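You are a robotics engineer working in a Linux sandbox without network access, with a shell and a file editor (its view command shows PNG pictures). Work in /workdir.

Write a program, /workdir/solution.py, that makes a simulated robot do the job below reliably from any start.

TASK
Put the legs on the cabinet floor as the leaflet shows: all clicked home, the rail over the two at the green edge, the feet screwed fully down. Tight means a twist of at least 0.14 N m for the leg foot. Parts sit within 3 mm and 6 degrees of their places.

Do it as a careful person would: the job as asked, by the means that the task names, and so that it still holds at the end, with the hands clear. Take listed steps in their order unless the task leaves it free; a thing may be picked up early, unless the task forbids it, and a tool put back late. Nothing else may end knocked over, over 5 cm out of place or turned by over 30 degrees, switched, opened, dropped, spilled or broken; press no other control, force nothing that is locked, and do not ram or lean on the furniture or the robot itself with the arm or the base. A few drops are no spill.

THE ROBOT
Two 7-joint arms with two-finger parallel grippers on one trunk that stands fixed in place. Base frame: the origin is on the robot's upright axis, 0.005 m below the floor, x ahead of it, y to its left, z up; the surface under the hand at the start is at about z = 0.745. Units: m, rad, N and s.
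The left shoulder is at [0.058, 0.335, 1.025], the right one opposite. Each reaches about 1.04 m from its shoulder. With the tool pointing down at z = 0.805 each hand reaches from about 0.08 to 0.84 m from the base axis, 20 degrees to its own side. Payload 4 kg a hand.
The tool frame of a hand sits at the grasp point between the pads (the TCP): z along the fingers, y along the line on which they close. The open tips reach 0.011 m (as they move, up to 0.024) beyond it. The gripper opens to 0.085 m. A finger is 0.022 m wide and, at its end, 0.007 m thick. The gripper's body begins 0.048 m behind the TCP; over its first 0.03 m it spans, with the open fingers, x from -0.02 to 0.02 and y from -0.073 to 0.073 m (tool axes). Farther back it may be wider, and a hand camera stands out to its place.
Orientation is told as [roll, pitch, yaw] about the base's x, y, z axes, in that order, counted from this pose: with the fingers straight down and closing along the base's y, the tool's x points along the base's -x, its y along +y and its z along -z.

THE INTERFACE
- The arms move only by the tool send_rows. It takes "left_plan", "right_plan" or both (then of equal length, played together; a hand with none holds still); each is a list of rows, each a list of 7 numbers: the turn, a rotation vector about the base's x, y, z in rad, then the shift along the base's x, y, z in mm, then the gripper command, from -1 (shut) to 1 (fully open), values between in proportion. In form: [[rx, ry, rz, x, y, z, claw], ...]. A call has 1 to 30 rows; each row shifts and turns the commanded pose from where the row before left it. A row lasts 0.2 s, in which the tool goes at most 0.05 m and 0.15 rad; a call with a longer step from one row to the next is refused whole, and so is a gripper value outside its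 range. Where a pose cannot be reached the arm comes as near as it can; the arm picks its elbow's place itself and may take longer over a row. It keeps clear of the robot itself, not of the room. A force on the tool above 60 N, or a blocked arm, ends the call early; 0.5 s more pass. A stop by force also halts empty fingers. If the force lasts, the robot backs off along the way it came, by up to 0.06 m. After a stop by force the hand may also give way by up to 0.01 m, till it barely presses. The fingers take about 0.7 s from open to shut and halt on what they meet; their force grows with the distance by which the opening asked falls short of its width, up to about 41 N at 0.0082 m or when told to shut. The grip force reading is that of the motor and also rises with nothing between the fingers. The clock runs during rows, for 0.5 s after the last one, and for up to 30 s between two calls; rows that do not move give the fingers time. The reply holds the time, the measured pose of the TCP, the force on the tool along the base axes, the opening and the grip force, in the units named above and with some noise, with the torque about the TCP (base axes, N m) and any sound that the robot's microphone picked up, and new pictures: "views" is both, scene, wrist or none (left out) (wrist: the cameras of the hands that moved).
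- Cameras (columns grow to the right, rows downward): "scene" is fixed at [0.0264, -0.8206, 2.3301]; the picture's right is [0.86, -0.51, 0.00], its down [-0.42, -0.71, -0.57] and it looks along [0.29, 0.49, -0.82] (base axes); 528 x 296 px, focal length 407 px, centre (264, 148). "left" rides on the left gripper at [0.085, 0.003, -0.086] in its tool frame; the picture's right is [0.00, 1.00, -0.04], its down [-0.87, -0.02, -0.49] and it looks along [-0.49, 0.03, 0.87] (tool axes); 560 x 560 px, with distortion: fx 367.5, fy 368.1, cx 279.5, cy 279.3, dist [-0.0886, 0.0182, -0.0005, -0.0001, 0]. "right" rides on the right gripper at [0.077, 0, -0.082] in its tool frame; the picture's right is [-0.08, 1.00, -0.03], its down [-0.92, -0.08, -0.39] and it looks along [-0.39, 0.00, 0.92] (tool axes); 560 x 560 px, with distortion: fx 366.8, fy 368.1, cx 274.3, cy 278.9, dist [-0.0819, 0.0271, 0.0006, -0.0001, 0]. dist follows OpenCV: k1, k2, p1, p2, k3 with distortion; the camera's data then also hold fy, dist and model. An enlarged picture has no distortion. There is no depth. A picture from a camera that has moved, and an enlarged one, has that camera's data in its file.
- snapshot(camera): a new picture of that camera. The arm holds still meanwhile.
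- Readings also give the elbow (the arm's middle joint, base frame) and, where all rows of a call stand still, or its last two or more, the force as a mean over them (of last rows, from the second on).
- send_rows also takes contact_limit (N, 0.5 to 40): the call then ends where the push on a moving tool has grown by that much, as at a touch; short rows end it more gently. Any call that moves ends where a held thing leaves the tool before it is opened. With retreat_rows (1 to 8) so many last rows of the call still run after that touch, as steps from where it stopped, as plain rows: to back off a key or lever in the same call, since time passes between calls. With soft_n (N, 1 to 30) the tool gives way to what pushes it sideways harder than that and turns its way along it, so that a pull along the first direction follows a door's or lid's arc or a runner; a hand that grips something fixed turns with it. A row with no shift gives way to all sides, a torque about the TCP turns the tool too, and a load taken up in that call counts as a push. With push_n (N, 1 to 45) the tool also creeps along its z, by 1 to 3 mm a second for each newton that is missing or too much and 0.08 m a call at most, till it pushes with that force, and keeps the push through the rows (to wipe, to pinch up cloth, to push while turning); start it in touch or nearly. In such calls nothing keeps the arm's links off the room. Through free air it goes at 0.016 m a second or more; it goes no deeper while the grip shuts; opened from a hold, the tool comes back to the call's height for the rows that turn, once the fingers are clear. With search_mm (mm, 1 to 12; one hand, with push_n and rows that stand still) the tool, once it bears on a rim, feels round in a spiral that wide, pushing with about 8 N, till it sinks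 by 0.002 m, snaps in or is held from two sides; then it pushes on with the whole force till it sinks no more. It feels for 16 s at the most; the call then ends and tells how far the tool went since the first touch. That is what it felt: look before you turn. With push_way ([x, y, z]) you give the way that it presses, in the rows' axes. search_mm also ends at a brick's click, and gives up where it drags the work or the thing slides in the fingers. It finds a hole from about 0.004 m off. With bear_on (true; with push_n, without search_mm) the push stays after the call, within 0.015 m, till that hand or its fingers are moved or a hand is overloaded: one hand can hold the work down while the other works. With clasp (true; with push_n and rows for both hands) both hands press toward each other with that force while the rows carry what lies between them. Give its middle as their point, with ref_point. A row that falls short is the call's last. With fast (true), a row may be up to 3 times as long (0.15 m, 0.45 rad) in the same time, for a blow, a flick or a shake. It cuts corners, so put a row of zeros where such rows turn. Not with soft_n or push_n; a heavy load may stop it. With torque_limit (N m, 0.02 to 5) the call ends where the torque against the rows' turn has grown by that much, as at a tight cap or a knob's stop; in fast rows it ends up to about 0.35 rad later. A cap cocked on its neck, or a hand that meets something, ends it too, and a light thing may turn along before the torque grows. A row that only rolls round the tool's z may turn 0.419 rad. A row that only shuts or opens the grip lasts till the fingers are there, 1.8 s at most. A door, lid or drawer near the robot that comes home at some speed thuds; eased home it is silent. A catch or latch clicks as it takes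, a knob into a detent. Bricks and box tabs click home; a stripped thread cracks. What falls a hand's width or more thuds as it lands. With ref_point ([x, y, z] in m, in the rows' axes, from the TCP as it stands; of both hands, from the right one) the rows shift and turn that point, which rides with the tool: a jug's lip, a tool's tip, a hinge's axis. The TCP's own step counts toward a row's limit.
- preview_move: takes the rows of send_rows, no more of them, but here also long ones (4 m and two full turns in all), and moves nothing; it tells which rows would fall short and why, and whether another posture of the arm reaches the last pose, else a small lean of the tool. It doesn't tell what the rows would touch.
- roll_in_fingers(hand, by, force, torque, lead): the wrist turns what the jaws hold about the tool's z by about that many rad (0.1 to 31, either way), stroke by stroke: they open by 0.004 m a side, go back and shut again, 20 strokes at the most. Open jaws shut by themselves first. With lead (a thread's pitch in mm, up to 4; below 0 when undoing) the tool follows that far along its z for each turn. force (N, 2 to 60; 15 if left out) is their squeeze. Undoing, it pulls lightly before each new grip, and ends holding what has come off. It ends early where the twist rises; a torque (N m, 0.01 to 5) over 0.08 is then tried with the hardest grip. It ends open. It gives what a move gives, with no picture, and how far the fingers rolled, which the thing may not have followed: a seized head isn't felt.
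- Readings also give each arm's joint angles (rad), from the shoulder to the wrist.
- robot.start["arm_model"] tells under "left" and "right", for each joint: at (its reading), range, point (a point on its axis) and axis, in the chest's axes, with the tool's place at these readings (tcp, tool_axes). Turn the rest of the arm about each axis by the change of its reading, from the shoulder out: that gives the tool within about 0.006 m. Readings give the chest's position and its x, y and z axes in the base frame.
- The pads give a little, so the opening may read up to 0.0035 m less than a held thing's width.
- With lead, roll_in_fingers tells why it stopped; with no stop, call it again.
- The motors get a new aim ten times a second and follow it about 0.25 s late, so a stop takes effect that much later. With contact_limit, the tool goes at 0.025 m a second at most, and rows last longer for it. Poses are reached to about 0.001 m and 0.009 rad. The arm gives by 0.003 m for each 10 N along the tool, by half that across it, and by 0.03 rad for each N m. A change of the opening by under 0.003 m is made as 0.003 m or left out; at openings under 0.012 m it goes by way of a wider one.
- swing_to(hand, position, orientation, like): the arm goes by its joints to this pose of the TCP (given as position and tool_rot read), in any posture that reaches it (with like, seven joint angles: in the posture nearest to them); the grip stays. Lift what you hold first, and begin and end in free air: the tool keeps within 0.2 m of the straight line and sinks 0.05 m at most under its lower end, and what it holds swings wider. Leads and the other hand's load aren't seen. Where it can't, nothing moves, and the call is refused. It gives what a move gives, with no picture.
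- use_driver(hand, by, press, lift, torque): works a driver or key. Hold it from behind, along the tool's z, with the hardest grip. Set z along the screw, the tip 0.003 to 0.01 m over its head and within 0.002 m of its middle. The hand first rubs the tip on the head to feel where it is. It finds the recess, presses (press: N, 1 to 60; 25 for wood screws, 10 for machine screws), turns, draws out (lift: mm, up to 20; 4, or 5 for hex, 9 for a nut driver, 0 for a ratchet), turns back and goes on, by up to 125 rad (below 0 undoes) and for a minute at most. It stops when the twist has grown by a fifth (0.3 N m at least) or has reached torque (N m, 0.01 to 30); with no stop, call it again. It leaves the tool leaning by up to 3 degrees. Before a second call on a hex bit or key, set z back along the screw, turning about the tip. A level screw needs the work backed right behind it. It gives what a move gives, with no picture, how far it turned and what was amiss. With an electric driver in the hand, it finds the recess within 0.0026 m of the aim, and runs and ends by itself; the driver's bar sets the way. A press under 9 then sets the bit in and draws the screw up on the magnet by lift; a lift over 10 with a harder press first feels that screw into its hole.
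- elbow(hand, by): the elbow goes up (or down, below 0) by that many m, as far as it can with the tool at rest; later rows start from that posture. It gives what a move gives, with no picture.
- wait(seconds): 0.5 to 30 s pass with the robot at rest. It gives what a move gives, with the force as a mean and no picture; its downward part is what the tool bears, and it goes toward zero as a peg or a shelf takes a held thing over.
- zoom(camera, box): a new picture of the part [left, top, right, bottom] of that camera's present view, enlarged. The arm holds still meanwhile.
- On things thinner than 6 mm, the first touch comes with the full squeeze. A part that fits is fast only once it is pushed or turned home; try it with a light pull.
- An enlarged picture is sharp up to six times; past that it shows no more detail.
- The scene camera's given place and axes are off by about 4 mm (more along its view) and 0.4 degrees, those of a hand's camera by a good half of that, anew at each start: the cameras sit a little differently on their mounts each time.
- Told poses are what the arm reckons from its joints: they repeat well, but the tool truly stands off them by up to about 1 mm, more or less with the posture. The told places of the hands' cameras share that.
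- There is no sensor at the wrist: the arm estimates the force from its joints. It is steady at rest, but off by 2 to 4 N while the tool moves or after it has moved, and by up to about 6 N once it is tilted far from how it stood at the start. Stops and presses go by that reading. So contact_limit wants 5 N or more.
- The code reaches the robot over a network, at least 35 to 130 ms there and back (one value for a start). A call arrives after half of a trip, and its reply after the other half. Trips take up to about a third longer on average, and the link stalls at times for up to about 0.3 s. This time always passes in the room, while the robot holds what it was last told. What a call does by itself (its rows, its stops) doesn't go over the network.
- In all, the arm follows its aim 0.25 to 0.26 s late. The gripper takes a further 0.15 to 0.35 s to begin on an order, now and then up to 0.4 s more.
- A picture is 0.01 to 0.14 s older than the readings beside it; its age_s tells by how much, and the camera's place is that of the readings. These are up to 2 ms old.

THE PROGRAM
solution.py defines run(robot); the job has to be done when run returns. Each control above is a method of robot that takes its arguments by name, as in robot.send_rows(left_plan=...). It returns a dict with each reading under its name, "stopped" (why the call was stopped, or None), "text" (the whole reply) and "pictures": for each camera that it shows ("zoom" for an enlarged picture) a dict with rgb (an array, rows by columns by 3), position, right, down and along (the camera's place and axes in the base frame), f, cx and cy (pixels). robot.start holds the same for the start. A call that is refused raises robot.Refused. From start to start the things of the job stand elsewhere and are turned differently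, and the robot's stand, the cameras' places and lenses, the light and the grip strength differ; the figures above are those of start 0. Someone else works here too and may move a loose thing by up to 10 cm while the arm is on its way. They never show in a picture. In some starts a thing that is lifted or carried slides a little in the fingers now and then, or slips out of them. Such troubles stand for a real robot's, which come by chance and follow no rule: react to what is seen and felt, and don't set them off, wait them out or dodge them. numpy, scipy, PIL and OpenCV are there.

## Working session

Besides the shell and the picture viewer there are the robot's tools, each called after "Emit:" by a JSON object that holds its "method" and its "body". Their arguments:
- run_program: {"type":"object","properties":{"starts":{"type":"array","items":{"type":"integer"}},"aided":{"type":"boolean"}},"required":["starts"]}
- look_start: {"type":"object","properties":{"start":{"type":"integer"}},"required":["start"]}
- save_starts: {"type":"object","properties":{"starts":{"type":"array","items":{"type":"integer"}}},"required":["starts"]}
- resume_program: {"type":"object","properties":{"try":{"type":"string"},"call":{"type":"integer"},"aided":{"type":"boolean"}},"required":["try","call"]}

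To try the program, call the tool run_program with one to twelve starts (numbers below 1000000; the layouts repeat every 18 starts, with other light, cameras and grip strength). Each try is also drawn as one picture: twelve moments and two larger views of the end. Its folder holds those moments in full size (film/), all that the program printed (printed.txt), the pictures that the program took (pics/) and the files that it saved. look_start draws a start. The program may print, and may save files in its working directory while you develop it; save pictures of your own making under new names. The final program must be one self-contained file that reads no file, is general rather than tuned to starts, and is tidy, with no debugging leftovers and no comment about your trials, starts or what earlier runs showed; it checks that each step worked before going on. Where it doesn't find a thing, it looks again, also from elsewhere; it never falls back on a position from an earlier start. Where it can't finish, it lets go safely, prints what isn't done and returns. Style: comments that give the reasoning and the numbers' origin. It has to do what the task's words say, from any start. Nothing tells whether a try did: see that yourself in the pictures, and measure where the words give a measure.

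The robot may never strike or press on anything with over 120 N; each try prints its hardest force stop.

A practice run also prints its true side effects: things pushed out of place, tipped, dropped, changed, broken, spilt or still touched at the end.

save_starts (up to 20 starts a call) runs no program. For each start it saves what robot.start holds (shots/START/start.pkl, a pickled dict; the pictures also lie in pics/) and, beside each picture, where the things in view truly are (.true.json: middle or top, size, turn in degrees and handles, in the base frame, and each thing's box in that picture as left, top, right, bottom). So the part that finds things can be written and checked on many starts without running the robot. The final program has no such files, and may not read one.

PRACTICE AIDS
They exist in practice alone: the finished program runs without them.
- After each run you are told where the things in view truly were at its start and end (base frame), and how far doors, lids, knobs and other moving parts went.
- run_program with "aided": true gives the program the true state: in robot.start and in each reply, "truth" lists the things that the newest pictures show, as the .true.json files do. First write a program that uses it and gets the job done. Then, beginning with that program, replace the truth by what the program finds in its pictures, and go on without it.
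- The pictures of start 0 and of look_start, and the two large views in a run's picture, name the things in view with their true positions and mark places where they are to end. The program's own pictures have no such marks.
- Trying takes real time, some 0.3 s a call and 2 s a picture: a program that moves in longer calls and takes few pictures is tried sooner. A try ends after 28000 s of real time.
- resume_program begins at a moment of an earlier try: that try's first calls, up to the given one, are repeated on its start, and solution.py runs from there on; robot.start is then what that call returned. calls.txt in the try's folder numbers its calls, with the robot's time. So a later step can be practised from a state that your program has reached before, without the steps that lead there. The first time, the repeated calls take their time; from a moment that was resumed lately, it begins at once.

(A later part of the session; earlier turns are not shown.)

```bash
cd /workdir && cat src/30_motion.py src/40_bench.py
```

```text
# ------------------------------------------------------------------- arms

ROW_SHIFT, ROW_TURN, MOST_ROWS = 0.045, 0.14, 30  # just inside send_rows' limits
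TOUCH = 6  # N; just over the error of the force reading
SOFT = 3  # N; the sideways force to which a pushing hand gives way
# stretch: shoulder to wrist; roll, bend, twist: joints 5 to 7, signed as on the left arm.
Posture = namedtuple("Posture", "stretch roll bend twist joints")


def lean_and_yaw(tool):
    """Split a tool's orientation into a yaw and the lean that follows it."""
    lean = shortest_turn(-UP, tool[:3, 2])
    level = frame(rotvec=-lean) @ tool @ DOWNWARD
    return lean, np.arctan2(level[1, 0], level[0, 0])


def tool_pose(position, yaw, lean=(0, 0, 0)):
    return frame(position, lean) @ spin(yaw) @ DOWNWARD


class Link:
    """The robot, with its newest readings and the sounds heard so far."""

    def __init__(self, robot):
        self.robot, self.readings, self.sounds = robot, robot.start, []

    def call(self, control, **arguments):
        try:
            reply = getattr(self.robot, control)(**arguments)
        except self.robot.Refused as refusal:
            raise Mishap(f"{control} was refused: {refusal}") from refusal
        if "left_position" in reply:
            self.readings = reply
        if reply.get("heard"):
            self.sounds.append(str(reply["heard"]))
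        return reply


class Hand:
    def __init__(self, link, name):
        self.link, self.name = link, name
        self.side = 1 if name == "left" else -1
        model = link.robot.start["arm_model"][name]
        shoulder, elbow, wrist = np.array(model["point"])[[1, 3, 5]]
        self.shoulder = shoulder + link.readings["chest position"]
        self.upper_arm, self.forearm = norm(elbow - shoulder), norm(wrist - elbow)
        self.tool_length = norm(model["tcp"] - wrist)
        self.full_stretch = self.upper_arm + self.forearm - 3 * MM  # elbow still bent by 10 degrees
        corner = (0.36, self.side * 0.52, 1.08)  # out of the other arm's way, off the table
        self.rest = tool_pose(corner, self.bearing(corner) + np.pi)
        self.claw = 1.0
        self.correction = np.eye(4)  # of the camera's told pose
        self.load = None  # the thing held, with its pose in tool axes
        self.camera = inv(self.pose()) @ self.look().told

    def read(self, key):
        return np.array(self.link.readings[f"{self.name}_{key}"], float)

    def gap(self):
        return float(self.read("finger_gap"))

    def pose(self):
        turn = Rotation.from_euler("xyz", self.read("tool_rot")).as_rotvec()
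        return frame(self.read("position"), turn) @ DOWNWARD

    def look(self):
        picture = self.link.call("snapshot", camera=self.name)["pictures"][self.name]
        return View(picture, self.name, self.pose(), self.gap(), self.correction)

    def held(self):
        """The load as it is now, in the base frame."""
        return self.load.at(self.pose() @ self.load.pose)

    def to_wrist(self, tools):
        return tools[..., :3, 3] - self.tool_length * tools[..., :3, 2] - self.shoulder

    def bearing(self, point):
        return np.arctan2(point[1] - self.shoulder[1], point[0] - self.shoulder[0])

    def posture(self, tools):
        """The arm's posture at one tool pose or many, with the elbow straight up."""
        x, y, z = (tools[..., :3, i] for i in range(3))
        wrist = self.to_wrist(tools)
        stretch, a, b = norm(wrist, axis=-1), self.upper_arm, self.forearm
        at_shoulder, at_wrist = (
            np.arccos(np.clip((stretch ** 2 + p * p - q * q) / (2 * stretch * p), -1, 1))
            for p, q in ((a, b), (b, a)))
        slope, outward = np.arcsin(wrist[..., 2] / stretch), unit(wrist * (1, 1, 0))
        droop = (at_wrist - slope)[..., None]
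        forearm = outward * np.cos(droop) - UP * np.sin(droop)
        elbow_axis, wrist_axis = np.cross(UP, outward), unit(np.cross(forearm, z))
        roll = np.arctan2(dot(np.cross(elbow_axis, wrist_axis), forearm),
                          dot(elbow_axis, wrist_axis))
        bend = angle_between(forearm, z)
        twist = np.arctan2(-dot(wrist_axis, x), -dot(wrist_axis, y))
        joints = [-self.side * np.arctan2(wrist[..., 1], wrist[..., 0]),
                  np.pi / 2 - slope - at_shoulder, 0, at_shoulder + at_wrist,
                  self.side * roll, bend, self.side * twist]
        return Posture(stretch, roll, bend, twist, joints)

    def strain(self, tools, slack=0.0):
        """How awkward tool poses are: near 0 for an upright hand in mid reach, and
        infinite near a joint's end, a straight wrist, the trunk or the other arm.
        slack (rad) is how much nearer to these ends the joints may go."""
        stretch, roll, bend, twist, _ = self.posture(tools)
        wrist = self.to_wrist(tools) + self.shoulder
        cost = (2 * angle_between(tools[..., :3, 2], -UP) ** 2 + 2 * ramp(bend, 0.7, 0.3)
                + ramp(stretch, self.full_stretch - 0.03, self.full_stretch)
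                + ramp(abs(twist), 0, 2.7) ** 2 + ramp(abs(roll), 1, 2))
        barred = ((stretch > self.full_stretch + 1e-5) | (stretch < 0.3 - slack / 5)
                  | (bend < 0.3 - slack / 3) | (bend > 1.9 + slack / 3)
                  | (abs(twist) > 2.7 + slack) | (abs(roll) > 2 + slack)
                  | (wrist[..., 0] < 0.26 - slack / 5)
                  | (self.side * wrist[..., 1] < -0.3 - slack / 5))
        return np.where(barred, np.inf, cost)

    def leaned(self, tool, stretch, pivot=None):
        """The pose, leaned about pivot (the TCP) just enough to need no more stretch."""
        pivot = tool[:3, 3] if pivot is None else pivot
        step = about(pivot, unit(np.cross(pivot - self.shoulder, UP)) * 0.25 * DEG)
        for _ in range(240):
            if norm(self.to_wrist(tool)) <= stretch:
                break
            tool = step @ tool
        return tool

    def viewpoint(self, target, distance, turn=0.0, lean=(0, 0, 0)):
        """A tool pose that shows target 14 degrees above the picture's middle,
        clear of the fingers. At turn 0 the camera is on the hand's far side:
        joint 7 is then mid range, and leaning out for reach steepens the view."""
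        pose = tool_pose((0, 0, 0), self.bearing(target) + np.pi + turn, lean)
        sight = np.array([0, -np.sin(14 * DEG), np.cos(14 * DEG)]) * distance
        pose[:3, 3] = target - apply(pose @ self.camera, sight)
        return self.leaned(pose, self.full_stretch - 0.03, target)

    def send(self, rows, **options):
        reply = self.link.call("send_rows", **{f"{self.name}_plan": rows}, **options)
        if self.load is not None and self.claw < 0 and self.gap() < 5 * MM:
            raise Mishap(f"the {self.load.kind} slipped out of the fingers")
        return reply

    def follow(self, poses, **options):
        """Go through these poses in straight lines. Returns why it stopped, or None."""
        rows, here = [], self.pose()
        for pose in poses:
            shift, turn = pose[:3, 3] - here[:3, 3], rotvec_of(pose @ inv(here))
            count = int(max(norm(shift) / ROW_SHIFT, norm(turn) / ROW_TURN)) + 1
            rows += [[*(turn / count).tolist(), *(shift / count / MM).tolist(), self.claw]] * count
            here = pose
        for first in range(0, len(rows), MOST_ROWS):
            stopped = self.send(rows[first:first + MOST_ROWS], **options)["stopped"]
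            if stopped:
                return stopped
        return None

    def move(self, *poses, **options):
        """Like follow, for moves that should meet nothing."""
        stopped = self.follow(poses, **options)
        if not stopped and apart(self.pose(), poses[-1]) > 1.5 * MM:
            note("residual", (self.pose() - poses[-1])[:3, 3] / MM)
            stopped = self.follow(poses[-1:], **options)  # the arm was sprung at the start
        if stopped:
            raise Mishap(stopped)
        if apart(self.pose(), poses[-1]) > 6 * MM:
            raise Mishap(f"the {self.name} arm fell short")

    def stay(self, rows, **options):
        return self.send([[0.0] * 6 + [self.claw]] * rows, **options)

    def settle(self, goal):
        """Take out the last error. Half of it is enough: small moves overshoot as much again."""
        here = self.pose()
        turn, shift = rotvec_of(goal @ inv(here)), (goal - here)[:3, 3]
        self.follow([frame(shift / 2) @ about(here[:3, 3], turn / 2) @ here])
        note("settle", shift / MM, turn / DEG, (goal - self.pose())[:3, 3] / MM, rotvec_of(goal @ inv(self.pose())) / DEG)

    def push(self, force, **options):
        """Push straight down for a second and a half."""
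        reply = self.stay(5, push_n=force, push_way=(-UP).tolist(), **options)
        note("push", force, options, reply["stopped"], self.pose()[:3, 3], self.read("contact_force"), self.link.sounds)

    def ease_off(self, extra):
        """End a push with so many N more. The robot takes that for a touch, and then
        takes back all of its force at once, which leaves no pull to the side."""
        stopped = self.follow([rise(-depth * MM) @ self.pose() for depth in range(1, 16)], contact_limit=extra)
        note("ease", extra, bool(stopped), self.pose()[:3, 3], self.read("contact_force"), self.link.sounds)

    def set_gap(self, gap):
        self.claw = float(np.clip(2 * gap / FULL_GAP - 1, -1, 1))
        self.stay(1)

    def swing(self, tool):
        """Go by the joints, which also brings the elbow back up."""
        angles = Rotation.from_matrix((tool @ DOWNWARD)[:3, :3]).as_euler("xyz")
        self.link.call("swing_to", hand=self.name, position=tool[:3, 3].tolist(),
                       orientation=angles.tolist(),
                       like=[float(angle) for angle in self.posture(tool).joints])

    def route(self, start, goal, height, straighten):
        """Three lists of poses: up to height, across, and down to goal. The hand
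        yaws the way round that keeps joint 7 in its range. With straighten it
        points straight down in mid-way, where the wrist is always well bent."""
        (lean_a, yaw_a), (lean_b, yaw_b) = lean_and_yaw(start), lean_and_yaw(goal)
        a, b = (np.append(p[:2, 3], max(p[2, 3], height)) for p in (start, goal))
        stretch = np.clip(max(norm(self.to_wrist(p)) for p in (start, goal)) + 1e-6,
                          self.full_stretch - 0.015, self.full_stretch + 1e-6)

        def upright(p, q, yaw, lean):
            line = np.linspace(p, q, int(np.ceil(norm(q - p) / 0.04)) + 1)[1:]
            return [self.leaned(tool_pose(point, yaw, lean), stretch) for point in line]

        def across(yaw):
            swing = 2 * (norm(lean_a) + norm(lean_b)) if straighten else norm(lean_b - lean_a)
            count = int(max(norm(b - a) / 0.04, np.hypot(yaw, swing) / 0.125)) + 1
            way = []
            for t in np.arange(1, count + 1) / count:
                shares = np.maximum([1 - 2 * t, 2 * t - 1], 0) if straighten else (1 - t, t)
                lean = lean_a * shares[0] + lean_b * shares[1]
                way.append(self.leaned(tool_pose(a + (b - a) * t, yaw_a + yaw * t, lean), stretch))
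            return way

        yaw = wrap(yaw_b - yaw_a)
        twists = np.unwrap(self.posture(np.array([start] + across(yaw))).twist)
        return (upright(start[:3, 3], a, yaw_a, lean_a),
                across(yaw + 2 * np.pi * round(twists[-1] / (2 * np.pi))),
                upright(b, goal[:3, 3], yaw_b, lean_b))


# -------------------------------------------------------------- the table

ORDER = ("holder", "leg", "rail", "foot")  # the leaflet's steps
PLACES = {"holder": SITES, "leg": SITES, "rail": [(0, SITES[0][1])], "foot": SITES}
# How a part can rest, from the faces of its hull: (tilt of its axis, turn about
# that axis) in degrees. The second list holds what only a fall brings about.
RESTS = ([("holder", 0, 0), ("leg", 0, 0), ("leg", 86, 90), ("foot", 0, 0)],
         [("holder", 63, 0), ("holder", 107, 0), ("holder", 124, 90), ("holder", 180, 0),
          ("foot", 62, 90), ("foot", 90, 90), ("foot", 180, 0)])
FOUND = 0.4  # share of a thing's edges that has to show; chance gives about a quarter
LIKELY, CERTAIN = 0.6, 0.9  # scores of a fit: a wrong shape reaches about a half


def best_views(views, point, count):
    """The nearest of the views that show the surroundings of a point."""
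    around = point + level_grid(0.04, 0.04, 0.02).reshape(-1, 3)
    return sorted(views, key=lambda v: norm(v.eye - point) - v.shows(around).mean())[:count]


class Bench:
    """What is known of the things on the table."""

    def __init__(self, panel_pose, scale, views):
        self.scale, self.shapes = scale, make_shapes(scale)
        self.panel = self.thing("panel", panel_pose)
        self.table = panel_pose[2, 3] - (PANEL_THICKNESS * scale + MAT_THICKNESS) * MM
        # The work area: y away from the robot, x along the table's front edge.
        self.area = panel_pose @ rise(self.table - panel_pose[2, 3])
        self.area = self.area @ spin(np.pi * (panel_pose[0, 1] < 0))
        self.leaflet, self.mat = [], []  # none or one each
        self.loose = []
        self.placed = set()  # (kind, site) of the parts that sit at their places
        self.fast = set()  # those of them that have clicked home or are tight
        top = apply(panel_pose, level_grid(0.15, 0.1, 0.01).reshape(-1, 3))
        ratios = [(view.colour(top) + 3) / (self.wood(view) + 3) for view in views]
        self.white = np.median(ratios, axis=0)
        self.find_green_edge(views)
        self.find_mat(views)

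    def thing(self, kind, pose):
        return Thing(kind, self.shapes[kind], pose)

    def seat(self, kind, site):
        """A part as it sits when it is home."""
        offset = np.array([*site, SEAT[kind]]) * self.scale * MM
        return self.thing(kind, self.panel.pose @ frame(offset))

    def mounted(self):
        return [self.seat(*entry) for entry in sorted(self.placed)]

    def open_sites(self, kind):
        return [site for site in PLACES[kind] if (kind, site) not in self.placed]

    def grounded(self, points):
        """The points, brought to the height of the panel or the table under them."""
        own = apply(inv(self.panel.pose), points)[..., :2] / (self.scale * MM)
        height = np.where((np.abs(own) < PANEL_HALF).all(-1), self.panel.pose[2, 3], self.table)
        return np.concatenate([points[..., :2], height[..., None]], axis=-1)

    def grid(self, step):
        """Points over the whole top of the table, which is some 1.25 x 0.72 m."""
        return self.grounded(apply(self.area, level_grid(0.68, 0.4, step) + (0, 0.14, 0)))

    def wood(self, view):
        points = level_grid(0.56, 0.28, 0.01).reshape(-1, 3) + (0, 0.11, 0)
        return view.colour(apply(self.area, points[np.abs(points[:, 0]) > 0.24]))

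    def sort_tones(self, views, known=()):
        for view in views:
            hidden = view.cover(self.mat) & ~view.cover([self.thing("panel top", self.panel.pose)])
            hidden |= view.cover([*self.leaflet, *self.mounted(), *known])
            view.sort_tones(self.wood(view), self.white, hidden)

    def find_mat(self, views):
        """The dark mat under the panel: what is left of the two together when
        all that is narrower than 0.14 m, which is any part, is trimmed off."""
        self.sort_tones(views)
        grid = apply(self.area, level_grid(0.3, 0.26, 2 * MM) + UP * MAT_THICKNESS * MM)
        under = self.panel.distance(grid) < 5 * MM
        both = np.uint8((chart(views, grid, "dark") > 0.45) | under)
        both = cv2.morphologyEx(both, cv2.MORPH_CLOSE, np.ones((5, 5), np.uint8))
        both = cv2.morphologyEx(both, cv2.MORPH_OPEN, np.ones((71, 71), np.uint8), borderValue=0)
        points = grid[both > 0]
        rim = Piece(points[cv2.convexHull(np.float32(points[:, :2]), returnPoints=False)[:, 0]])
        self.mat = [Thing("mat", Shape([rim], [], []), np.eye(4))]

    def find_green_edge(self, views):
        """Turn the panel's frame so that the green label, 11 mm from an edge, is at -y."""
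        label = (level_grid(55, 4, 2).reshape(-1, 3) + (0, 11 - PANEL_HALF[1], 0)) * self.scale * MM

        def greenness(pose):
            points = apply(pose, label)
            colours = [view.colour(points) for view in views if view.shows(points).mean() > 0.3]
            return np.median(np.log(np.add(colours, 3)) @ (-1, 2, -1)) if colours else 0

        self.panel.pose = max(self.panel.pose, self.panel.pose @ spin(np.pi), key=greenness)

    def find_leaflet(self, views):
        """The leaflet stands on the table, leaning back by 30 degrees."""
        def sheet(position, yaw, scale=1.0):
            pose = frame(position, UP * yaw) @ frame(rotvec=(60 * DEG, 0, 0))
            return Thing("leaflet", leaflet_shape(scale), pose)

        self.leaflet = []
        self.sort_tones(views, [self.panel])
        rough = [sheet((0.8, 0, self.table), yaw) for yaw in np.arange(-120, -59, 6) * DEG]
        found = match_outline(views, rough, 0.025, level_grid(0.2, 0.45, 0.02).reshape(-1, 3))[0][1]
        yaw = np.arctan2(found.pose[1, 0], found.pose[0, 0])
        fine = [sheet(found.pose[:3, 3], yaw + turn, scale)
                for turn in np.arange(-4, 5, 2) * DEG for scale in np.arange(0.925, 1.11, 0.03)]
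        score, found = match_outline(views, fine, 0.008,
                                     level_grid(0.03, 0.03, 0.005).reshape(-1, 3))[0]
        self.leaflet = [found] if score > LIKELY - 0.2 else []  # its print reaches near the edge
        note("leaflet", score, found.pose[:3, 3])

    def refine(self, views, thing):
        """Fit a roughly placed part to the views. Returns (score, part); its edges
        and its tone count alike, as either may be poor in some light."""
        spread = [5 * MM, 5 * MM, 3 * MM, 4 * DEG, 4 * DEG, 10 * DEG]
        motion, share = fit_edges(views, [[thing]], frame(thing.middle()), spread, 5 * MM)
        thing = thing.at(motion @ thing.pose)
        if thing.tilt() < (3 if thing.kind == "rail" else 5) * DEG:  # within the fit's scatter
            thing.pose = about(thing.middle(), shortest_turn(thing.pose[:3, 2], UP)) @ thing.pose
        resting = thing.set_on(self.grounded(thing.middle()))
        if apart(resting.pose, thing.pose) < 4 * MM:
            thing = resting
        # Seldom does a part lie on another one, and never sunk in the table.
        aloft = min(self.panel.distance(thing.vertices()).min(), thing.lowest() - self.table)
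        doubt = 0.1 * (aloft > 4 * MM) + 0.3 * (aloft < -4 * MM)
        tone = match_outline(views, [thing], 3 * MM)[0][0] if thing.shape.dark else share
        return (tone + share) / 2 - doubt, thing

    def find_rail(self, views):
        """The rail is told by its edges, since it may have fallen on the panel, which
        is as pale, or on the legs. Returns (score, rail)."""
        step, fits = 3 * MM, []
        for height in np.arange(0, 0.12, 0.012):
            grid = self.grid(step) + UP * height
            edges, pale = (np.float32(chart(views, grid + UP * 9 * MM, tone))
                           for tone in ("edges", "pale"))
            pale, matches = cv2.GaussianBlur(pale, (0, 0), 4) > 0.3, []
            for yaw in turns(2, 180):
                # Both long sides have to show; any straight edge would do for one.
                match = pale * np.minimum(*(
                    cv2.filter2D(edges, -1, half_stencil(self.shapes["rail"], turn, step))
                    for turn in (yaw, yaw + np.pi)))
                pose = self.area @ spin(yaw)
                pose[:3, 3] = grid.reshape(-1, 3)[match.argmax()]
                matches.append((match.max(), pose))
            _, pose = max(matches, key=score_of)
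            for tilt in sorted(level_grid(8, 6, 6).reshape(-1, 3) * DEG, key=norm):
                rail = self.thing("rail", pose @ frame(rotvec=tilt))
                fits.append(self.refine(best_views(views, rail.middle(), 6), rail))
                note("rail", fits[-1][0], max(matches, key=score_of)[0], np.median([m[0] for m in matches]))
                if fits[-1][0] > CERTAIN - 0.1:
                    return fits[-1]
        return max(fits, key=score_of)

    def identify(self, views, spots):
        """The small part that best explains the dark patch over these spots: (score, part).
        The rarer ways to lie are tried only in doubt, and have to fit better."""
        middle = spots.mean(0)
        views = best_views(views, middle + UP * 0.02, 4)
        guesses, results = [], [(0, None)]

        def best_two(kind, tilt, turn):
            yaws = turns(12) if tilt % 180 else turns(12, 180) if kind == "holder" else [0]
            lying = frame(rotvec=(tilt * DEG, 0, 0)) @ spin(turn * DEG)
            things = [self.thing(kind, spin(yaw) @ lying).set_on(middle) for yaw in yaws]
            return match_outline(views, things, 5 * MM, spots - middle)[:2]

        for rests, doubt in ((RESTS[0], 0), (RESTS[1], 0.04), (None, 0.06)):
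            fresh = [guess for rest in rests or () for guess in best_two(*rest)]
            guesses = sorted(guesses + fresh, key=score_of, reverse=True)
            least = max(guesses[0][0] - 0.25, LIKELY / 2)
            things = ([thing for score, thing in fresh if score > least] if rests else
                      [tumble(views, thing) for score, thing in guesses[:8] if score > least])
            fits = [self.refine(views, thing) for thing in things]
            results += [(score - doubt, thing) for score, thing in fits]
            if max(map(score_of, results)) > CERTAIN - doubt:
                break
        note("   ", [(t.kind, round(t.tilt() / DEG), round(float(s), 2)) for s, t in results[1:]])
        return max(results, key=score_of)

    def find_small_parts(self, views):
        """Look for dark patches of a part's size at half a part's height."""
        grid = self.grid(4 * MM)
        dark = chart(views, grid + UP * 0.017, "dark")
        patches = cv2.GaussianBlur(dark, (0, 0), 2) - cv2.GaussianBlur(dark, (0, 0), 12)
        patches *= cv2.GaussianBlur(dark, (0, 0), 2) > 0.6
        found = []
        while patches.max() > 0.4:
            peak = grid[np.unravel_index(patches.argmax(), patches.shape)]
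            near = (norm((grid - peak)[..., :2], axis=-1) < 0.06) & (patches > 0.3)
            score, thing = self.identify(views, grid[near])
            note("patch", peak, patches.max(), near.sum(), score, thing and thing.kind)
            if score > LIKELY and all(norm(thing.middle() - t.middle()) > 0.03 for _, t in found):
                found.append((score, thing))
                near = thing.distance(grid + UP * 0.017) < 0.012
            patches[near | (norm(grid - peak, axis=-1) < 0.01)] = 0
        return found

    def find_parts(self, views):
        self.sort_tones(views)
        found = self.find_small_parts(views) + [self.find_rail(views) for _ in self.open_sites("rail")]
        found = [thing for score, thing in sorted(found, key=score_of, reverse=True) if score > LIKELY]
        self.loose = [thing for kind in ORDER
                      for thing in [t for t in found if t.kind == kind][:len(self.open_sites(kind))]]

    def track_panel(self, views):
        """Fit the panel and all that is fast on it to the views; it creeps on its
        mat while it is worked on, as a rule by a millimetre, at times by ten."""
        def seats(kind):
            return [self.seat(kind, site) for site in PLACES[kind] if (kind, site) in self.fast]

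        holes = [self.thing("holes", self.panel.pose @ frame(np.append(site, 0) * self.scale * MM))
                 for site in self.open_sites("holder")]
        layers = [seats("foot") + seats("leg") + seats("holder"), [self.panel] + holes]
        unsure = [self.seat(*entry) for entry in self.placed - self.fast]
        views = [view.without(self.loose + unsure + seats("rail")) for view in views]
        fits = [fit_edges(views, layers, self.panel.pose, [shift, shift, 0, 0, 0, shift / 0.3],
                          shift + 2 * MM) for shift in (2 * MM, 6 * MM, 12 * MM)]
        motion, share = next(fit for fit in fits if fit[1] > max(s for _, s in fits) - 0.02)
        note("track panel", (motion @ self.panel.pose - self.panel.pose)[:2, 3] / MM, rotvec_of(motion)[2] / DEG, np.array([s for _, s in fits]))
        if share < FOUND:
            raise Mishap("the panel is no longer where it was")
        self.panel.pose = motion @ self.panel.pose

    def find_panel(self, views):
        """Find the panel again, wherever it may have been pushed."""
        self.mat = []
        for view in views:
            view.sort_tones(self.wood(view), self.white, view.cover(self.leaflet))
        found = self.panel
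        for reach, step, turn, band in ((0.14, 0.02, 6, 0.025), (0.024, 0.004, 1, 0.007)):
            panels = [found.at(found.pose @ spin(n * turn * DEG)) for n in range(-6, 7)]
            shifts = level_grid(reach, reach, step).reshape(-1, 3)
            found = match_outline(best_views(views, found.middle(), 6), panels, band, shifts)[0][1]
        self.panel, self.loose = found, []
        self.track_panel(views)
        self.find_mat(views)

    def fit_at_site(self, views, kind, site):
        """Fit a part that is more or less far into its site. Returns the share of
        its edges that show, and its shift from its seat."""
        seat = self.seat(kind, site)
        spread = [0.7 * MM, 0.7 * MM, 3 * MM, 0.5 * DEG, 0.5 * DEG, 0.3 * DEG]
        guesses = [(seat.at(rise(lift * MM) @ seat.pose), spread)
                   for lift in range(2, ENTRY[kind] + 1, 6)]
        share, seen = best_fit(views, guesses, seat.pose)
        note("height", kind, site, share, (seen.middle() - seat.middle()) / MM, _vs(seen))
        note_picture("height", views[0], [seen, self.panel])
        return share, seen.middle() - seat.middle()

    def find_placed(self, views):
        """See which parts sit at their places without being fast yet."""
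        self.placed = set(self.fast)
        for kind in [kind for kind in ORDER if self.open_sites(kind)][:1]:
            for site in self.open_sites(kind):
                nearest = best_views(views, self.seat(kind, site).middle(), 6)
                share, shift = self.fit_at_site(nearest, kind, site)
                if share > FOUND + 0.12 and norm(shift[:2]) < 3 * MM:  # an empty socket has edges too
                    self.placed.add((kind, site))

    def obstacles(self, but=None):
        things = [self.panel, *self.leaflet, *self.mounted(), *self.loose]
        return [t for t in things if but is None or t.kind != but.kind or apart(t.pose, but.pose) > 0.025]

    def look_again(self, view, part):
        """How a loose part has shifted and turned on the table since it was last seen."""
        view = view.without(thing for thing in self.loose if thing is not part)
        self.sort_tones([view])
        turned = [part.at(about(part.middle(), UP * turn * DEG) @ part.pose)
                  for turn in ((0, -6, 6, -12, 12) if part.kind == "holder" or part.tilt() > 0.3 else [0])]
        score, found = match_outline([view], turned, 4 * MM,
                                     level_grid(0.021, 0.021, 3 * MM).reshape(-1, 3))[0]
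        # Its shadow may have drawn the outline aside, so the edges are tried all round.
        near = sorted(level_grid(4 * MM, 4 * MM, 4 * MM).reshape(-1, 3), key=norm)
        guesses = [part] + [found.at(frame(shift) @ found.pose) for shift in near]
        share, found = best_fit([view], [(guess, [2 * MM, 2 * MM, 0, 0, 0, 4 * DEG])
                                         for guess in guesses], frame(found.middle()))
        motion = found.pose @ inv(part.pose)
        note("look again", part.kind, score, share, (apply(motion, part.middle()) - part.middle()) / MM, rotvec_of(motion)[2] / DEG)
        note_picture("again", view, [part.at(motion @ part.pose)])
        if share < FOUND:
            raise Mishap(f"the {part.kind} is no longer where it was")
        return motion

    def look_at_site(self, view, kind, site):
        """Where a part at its site is seen to sit, as a shift from its seat."""
        self.track_panel([view])
        share, shift = self.fit_at_site([view.without(self.loose)], kind, site)
        if share < FOUND:
            raise Mishap(f"the {kind} does not sit at its place")
        return shift
```

```bash
cd /workdir && cat src/50_plan.py
```

```text
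# --------------------------------------------------------------- planning

# Where a part can be gripped, in mm: the width there, the height of the zone's
# middle, the height of a wider ledge under it, the slants (degrees between the
# fingers and the part's axis) that pass its wider places, and the directions
# round the axis if it is not round there. The first zone is the one to press by.
Zone = namedtuple("Zone", "width middle ledge slants sides")
ZONES = {
    "holder": [Zone(43.4, 24, 14, (0, 90), None), Zone(56, 11.5, None, (45, 180), (0, 180)),
               Zone(70, 11.5, None, (45, 180), (90, 270))],
    "leg": [Zone(33, 72, 62, (0, 90), None), Zone(33, 30, None, (75, 150), None)],
    "rail": [Zone(14, 15, 9, (0, 30), (0, 180))],
    "foot": [Zone(55, 28, None, (0, 180), None), Zone(33, 7, None, (105, 180), None)],
}
ROUND = ("leg", "foot")
# Let go like this (compare RESTS), a part tips on toward upright by itself.
TIPPING = [("holder", 20, 0), ("holder", 20, 90), ("foot", 20, 0), ("foot", 78, 0)]
# The most slant with which a part is put straight to its place. A holder's pegs
# leave no room for the doubt that a slanted grip brings.
MOST_SLANT = {"holder": 16 * DEG, "leg": 70 * DEG, "rail": 31 * DEG, "foot": 31 * DEG}
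# play: between an open finger and the part; depth: of the part's axis behind the
# tips; room: left to other things. SNUG is for when nothing else will do.
Fit = namedtuple("Fit", "play depth room")
EASY, SNUG = Fit(7 * MM, 9 * MM, 3 * MM), Fit(4 * MM, 6 * MM, 1 * MM)
HOVER = 0.07  # from here a hand's camera sees all of the part it is about to take

Grip = namedtuple("Grip", "pose zone slant width opening")  # pose: the tool's, in the part's axes
# start: the tool's pose as it grips; goal: the part as it is to be let go;
# site: None where that is only a stop on its way.
Plan = namedtuple("Plan", "cost hand part grip start goal site", defaults=(None, None))


def cost_of(plan):
    return plan.cost


class Planner:
    def __init__(self, bench, hands):
        self.bench, self.hands = bench, hands
        self.dice, self.whim = np.random.default_rng(0), 0.0  # whim varies a plan that failed

    def grip(self, zone, slant=0.0, fit=EASY):
        size = self.bench.scale * MM
        width, height = zone.width * size, zone.middle * size
        if zone.ledge:  # the finger's lowest corner stays 2 mm over it
            height = max(height, zone.ledge * size + 2 * MM + fit.depth * np.cos(slant)
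                         + PAD_HALF * abs(np.sin(slant)))
        pose = rise(height) @ pitch(slant) @ DOWNWARD @ rise(fit.depth - tip_reach(width))
        return Grip(pose, zone, slant, width, min(width + 2 * fit.play, FULL_GAP))

    def room(self, tools, balls, things):
        """For each tool pose, how far balls that ride with the tool keep from the
        things, and how far from the table."""
        centres = balls[:, :3] @ tools[:, :3, :3].transpose(0, 2, 1) + tools[:, None, :3, 3]
        gaps = np.min([thing.distance(centres) for thing in things], axis=0) - balls[:, 3]
        return gaps.min(1), (centres[..., 2] - balls[:, 3]).min(1) - self.bench.table

    def crowding(self, tools, grip, fit, part):
        """The cost of the hand's nearness to other things as it comes, grips and
        leaves; infinite where it would touch them."""
        balls = gripper_balls(grip.opening, grip.width)
        balls[balls[:, 3] > 0.015, 3] += 2 * fit.room  # the hand's body is known less well
        balls = np.vstack([balls, balls - (0, 0, HOVER / 2, 0),
                           gripper_balls(FULL_GAP) - (0, 0, HOVER, 0)])
        to_things, to_table = self.room(tools, balls, self.bench.obstacles(but=part))
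        return np.where(np.minimum(to_things, to_table) < fit.room, np.inf,
                        ramp(to_things, 0.015, 0) + ramp(to_table, 0.008, 0))

    def picks(self, hand, part, fit):
        """Plans without a goal yet: the ways in which a hand can take a part."""
        up, best = part.pose[2, :3], {}
        for zone in ZONES[part.kind]:
            sides = (np.array(zone.sides) * DEG if zone.sides
                     else np.arctan2(up[1], up[0]) * (abs(up[2]) < 0.9) + turns(15 if abs(up[2]) > 0.9 else 4))
            spins = np.array([spin(side) for side in sides])
            for slant in np.arange(-172.5, 181, 7.5):
                if not zone.slants[0] <= abs(slant) <= zone.slants[1]:
                    continue
                grip = self.grip(zone, slant * DEG, fit)
                tools = part.pose @ spins @ grip.pose
                costs = hand.strain(tools) + self.whim * self.dice.random(len(tools))
                if part.kind == "leg" and 0 < slant < 40:  # end on to the camera, its lean is hidden
                    costs += 2
                able = np.flatnonzero(np.isfinite(costs) & (tools[:, 2, 2] < -0.4))
                if len(able):
                    costs[able] += self.crowding(tools[able], grip, fit, part)
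                for i in able[np.isfinite(costs[able])]:
                    # Once a round part is held, it is all one from which side it was taken.
                    side = 0 if part.kind in ROUND else sides[i]
                    plan = Plan(costs[i], hand, part, grip._replace(pose=spin(side) @ grip.pose), tools[i])
                    best[zone, slant, side] = min(plan, best.get((zone, slant, side), plan), key=cost_of)
        return list(best.values())

    def top_grip(self, part):
        """A plan to grip a part along its axis, as it sits at its site."""
        grip, plans = self.grip(ZONES[part.kind][0]), []
        for hand in self.hands:
            tools = np.array([hand.leaned(part.pose @ spin(side) @ grip.pose, hand.full_stretch,
                                          part.middle()) for side in turns(30)])
            lean = angle_between(tools[:, :3, 2], -UP)
            costs = hand.strain(tools) + self.crowding(tools, grip, SNUG, part) + 50 * lean
            costs += apart(hand.pose(), part.pose)  # rather the hand that is there already
            if np.isfinite(costs.min()) and lean[0] < 8 * DEG:
                plans.append(Plan(costs.min(), hand, part, grip, tools[costs.argmin()]))
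        if not plans:
            raise Mishap(f"no hand reaches the {part.kind} from above")
        return min(plans, key=cost_of)

    def way(self, hand, start, goal, gap, load=None, but=None):
        """The lowest route that passes 2 cm clear of everything, or None. A part
        that slips out has the less to fall. Unknown things may have been put in
        the way, so it is never lower than a lying part is high."""
        balls = gripper_balls(gap)
        if load is not None:
            balls = np.vstack([balls, load.balls()])
        things = self.bench.obstacles(but)
        low = min(start[2, 3], goal[2, 3])
        for height in np.arange(low, max(low, self.bench.table + 0.4) + MM, 0.02):
            for straighten in (False, True):
                up, across, down = hand.route(start, goal, height, straighten)
                tools = np.array([start] + up + across + down)
                if np.isinf(hand.strain(tools[1:], slack=0.3)).any():
                    continue
                to_things, to_table = self.room(tools, balls, things)
                level = slice(len(up), len(up) + len(across) + 1)
                if (to_things[level].min() > 0.02 and to_table[level].min() > 0.055
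                        and to_things.min() >= min(0, to_things[0], to_things[-1]) - 2 * MM):
                    return list(tools[1:])
        return None

    def pair(self, picks, goals, goal_costs, fit, site=None):
        """The cheapest pairings of one hand's picks of one part with goal poses."""
        if not picks:
            return []
        hand, part = picks[0].hand, picks[0].part
        tools = goals[None] @ np.array([pick.grip.pose for pick in picks])[:, None]
        costs = hand.strain(tools) + np.array([pick.cost for pick in picks])[:, None] + goal_costs
        cheapest = np.argsort(costs, axis=None)[:min(150, np.isfinite(costs).sum())]
        pairs, plans = list(zip(*np.unravel_index(cheapest, costs.shape))), []
        for zone in ZONES[part.kind]:
            some = [(i, j) for i, j in pairs if picks[i].grip.zone is zone]
            if some:
                extra = self.crowding(tools[tuple(zip(*some))], picks[some[0][0]].grip, fit, part)
                plans += [picks[i]._replace(cost=costs[i, j] + more, goal=part.at(goals[j]), site=site)
                          for (i, j), more in zip(some, extra) if np.isfinite(more)]
        return sorted(plans, key=cost_of)[:4]

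    def can_carry(self, plan):
        return self.way(plan.hand, plan.start, self.before_goal(plan), plan.grip.width,
                        plan.part.at(inv(plan.grip.pose)), plan.part)

    def is_feasible(self, plan):
        return (self.way(plan.hand, plan.hand.rest, self.before_part(plan), FULL_GAP)
                and self.can_carry(plan))

    def before_part(self, plan):
        """Where the open hand stops for a look at the part."""
        return plan.hand.leaned(plan.start @ rise(-HOVER), plan.hand.full_stretch,
                                plan.part.middle())

    def before_goal(self, plan):
        """Where the hand stops for a look: its camera then sees the goal past the part."""
        lift = 0.035 + (ENTRY[plan.part.kind] * self.bench.scale * MM if plan.site else 0.02)
        return plan.hand.leaned(rise(lift) @ plan.goal.pose @ plan.grip.pose, plan.hand.full_stretch)

    def direct_plan(self, parts, fit):
        """A plan that takes one of the parts straight to a site. The sites that
        only one hand reaches go first, so that no part need change hands for them."""
        plans = []
        for part, hand in itertools.product(parts, self.hands):
            kind = part.kind
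            picks = [pick for pick in self.picks(hand, part, fit)
                     if pick.grip.zone is ZONES[kind][0] and abs(pick.grip.slant) < MOST_SLANT[kind]]
            for site in self.bench.open_sites(kind):
                seat = self.bench.seat(kind, site).pose
                goals = np.array([seat @ spin(yaw) for yaw in turns(15 if kind in ROUND else 180)])
                remoteness = max(norm(seat[:3, 3] - other.shoulder) for other in self.hands)
                plans += self.pair(picks, goals, -20 * remoteness, fit, site)
        return next(filter(self.is_feasible, sorted(plans, key=cost_of)[:20]), None)

    def free_spots(self, part, hand):
        """Places on the panel or the bare table, well in from its edges, where a part
        can be set down: (cost, place). Near an open site and roomy is cheap."""
        bench = self.bench
        spots = apply(bench.area, level_grid(0.48, 0.18, 0.03).reshape(-1, 3) + (0, 0.09, 0))
        spots = bench.grounded(spots)
        rims = bench.grounded(spots[:, None] + level_grid(0.06, 0.06, 0.06).reshape(-1, 3))
        others = [thing for thing in bench.obstacles(but=part) if thing is not bench.panel]
        room = np.min([np.ones(len(spots))] + [t.distance(spots + UP * 0.04) for t in others], axis=0)
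        seats = [bench.seat(part.kind, site).pose[:2, 3] for site in bench.open_sites(part.kind)]
        costs = 5 * norm(spots[:, None, :2] - seats, axis=2).min(1) + 2 * ramp(room, 0.1, 0.05)
        costs[(np.ptp(rims[..., 2], axis=1) > 0) | (room < 0.05)
              | (norm(spots - hand.shoulder, axis=1) > 0.85)] = np.inf
        chosen = []
        while len(chosen) < 6 and np.isfinite(costs).any():
            chosen.append((costs.min(), spots[costs.argmin()]))
            costs[norm(spots - chosen[-1][1], axis=1) < 0.08] = np.inf
        return chosen

    def resting_plans(self, picks, fit):
        """Plans that set a part down on a free spot, as near upright as may be."""
        if not picks:
            return []
        hand, part = picks[0].hand, picks[0].part
        rests = {(0, 0)} | {rest[1:] for rest in RESTS[0] + RESTS[1] + TIPPING if rest[0] == part.kind}
        lying = [part.at(frame(rotvec=(way * DEG, 0, 0)) @ spin(turn * DEG)).set_on(np.zeros(3))
                 for tilt, turn in rests if tilt * DEG < part.tilt() + 0.3 for way in {tilt, -tilt}]
        poses = np.array([spin(yaw) @ thing.pose for thing in lying for yaw in turns(15)])
        others = [t for t in self.bench.obstacles(but=part) if t is not self.bench.panel]
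        plans = []
        for spot_cost, spot in self.free_spots(part, hand):
            goals = frame(spot) @ poses
            # A lying part is taken from its top end, which had better point at the arm.
            away = poses[:, :3, 2] @ unit((spot - hand.shoulder) * (1, 1, 0))
            costs = spot_cost + 4 * angle_between(poses[:, :3, 2], UP) + 2 * away
            if others:
                costs[self.room(goals, part.at(np.eye(4)).balls(), others)[0] < 0.015] = np.inf
            plans += self.pair(picks, goals, costs, fit)[:1]
        return plans

    def relay_plan(self, parts, fit):
        """A plan that brings one of the parts to where it can be taken better."""
        plans = [plan for part, hand in itertools.product(parts, self.hands)
                 for plan in self.resting_plans(self.picks(hand, part, fit), fit)]
        fallback = None
        for plan in filter(self.is_feasible, sorted(plans, key=cost_of)[:12]):
            was, plan.part.pose = plan.part.pose, plan.goal.pose
            sequel = self.direct_plan([plan.part], EASY)
            plan.part.pose = was
            if sequel:
                return plan
            fallback = fallback or plan
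        return fallback

    def next_plan(self, kind):
        parts = [thing for thing in self.bench.loose if thing.kind == kind]
        for fit in (EASY, SNUG):
            plan = self.direct_plan(parts, fit) or self.relay_plan(parts, fit)
            if plan:
                return plan
        raise Mishap(f"no {kind} can be taken" if parts else f"no {kind} is to be seen")
```

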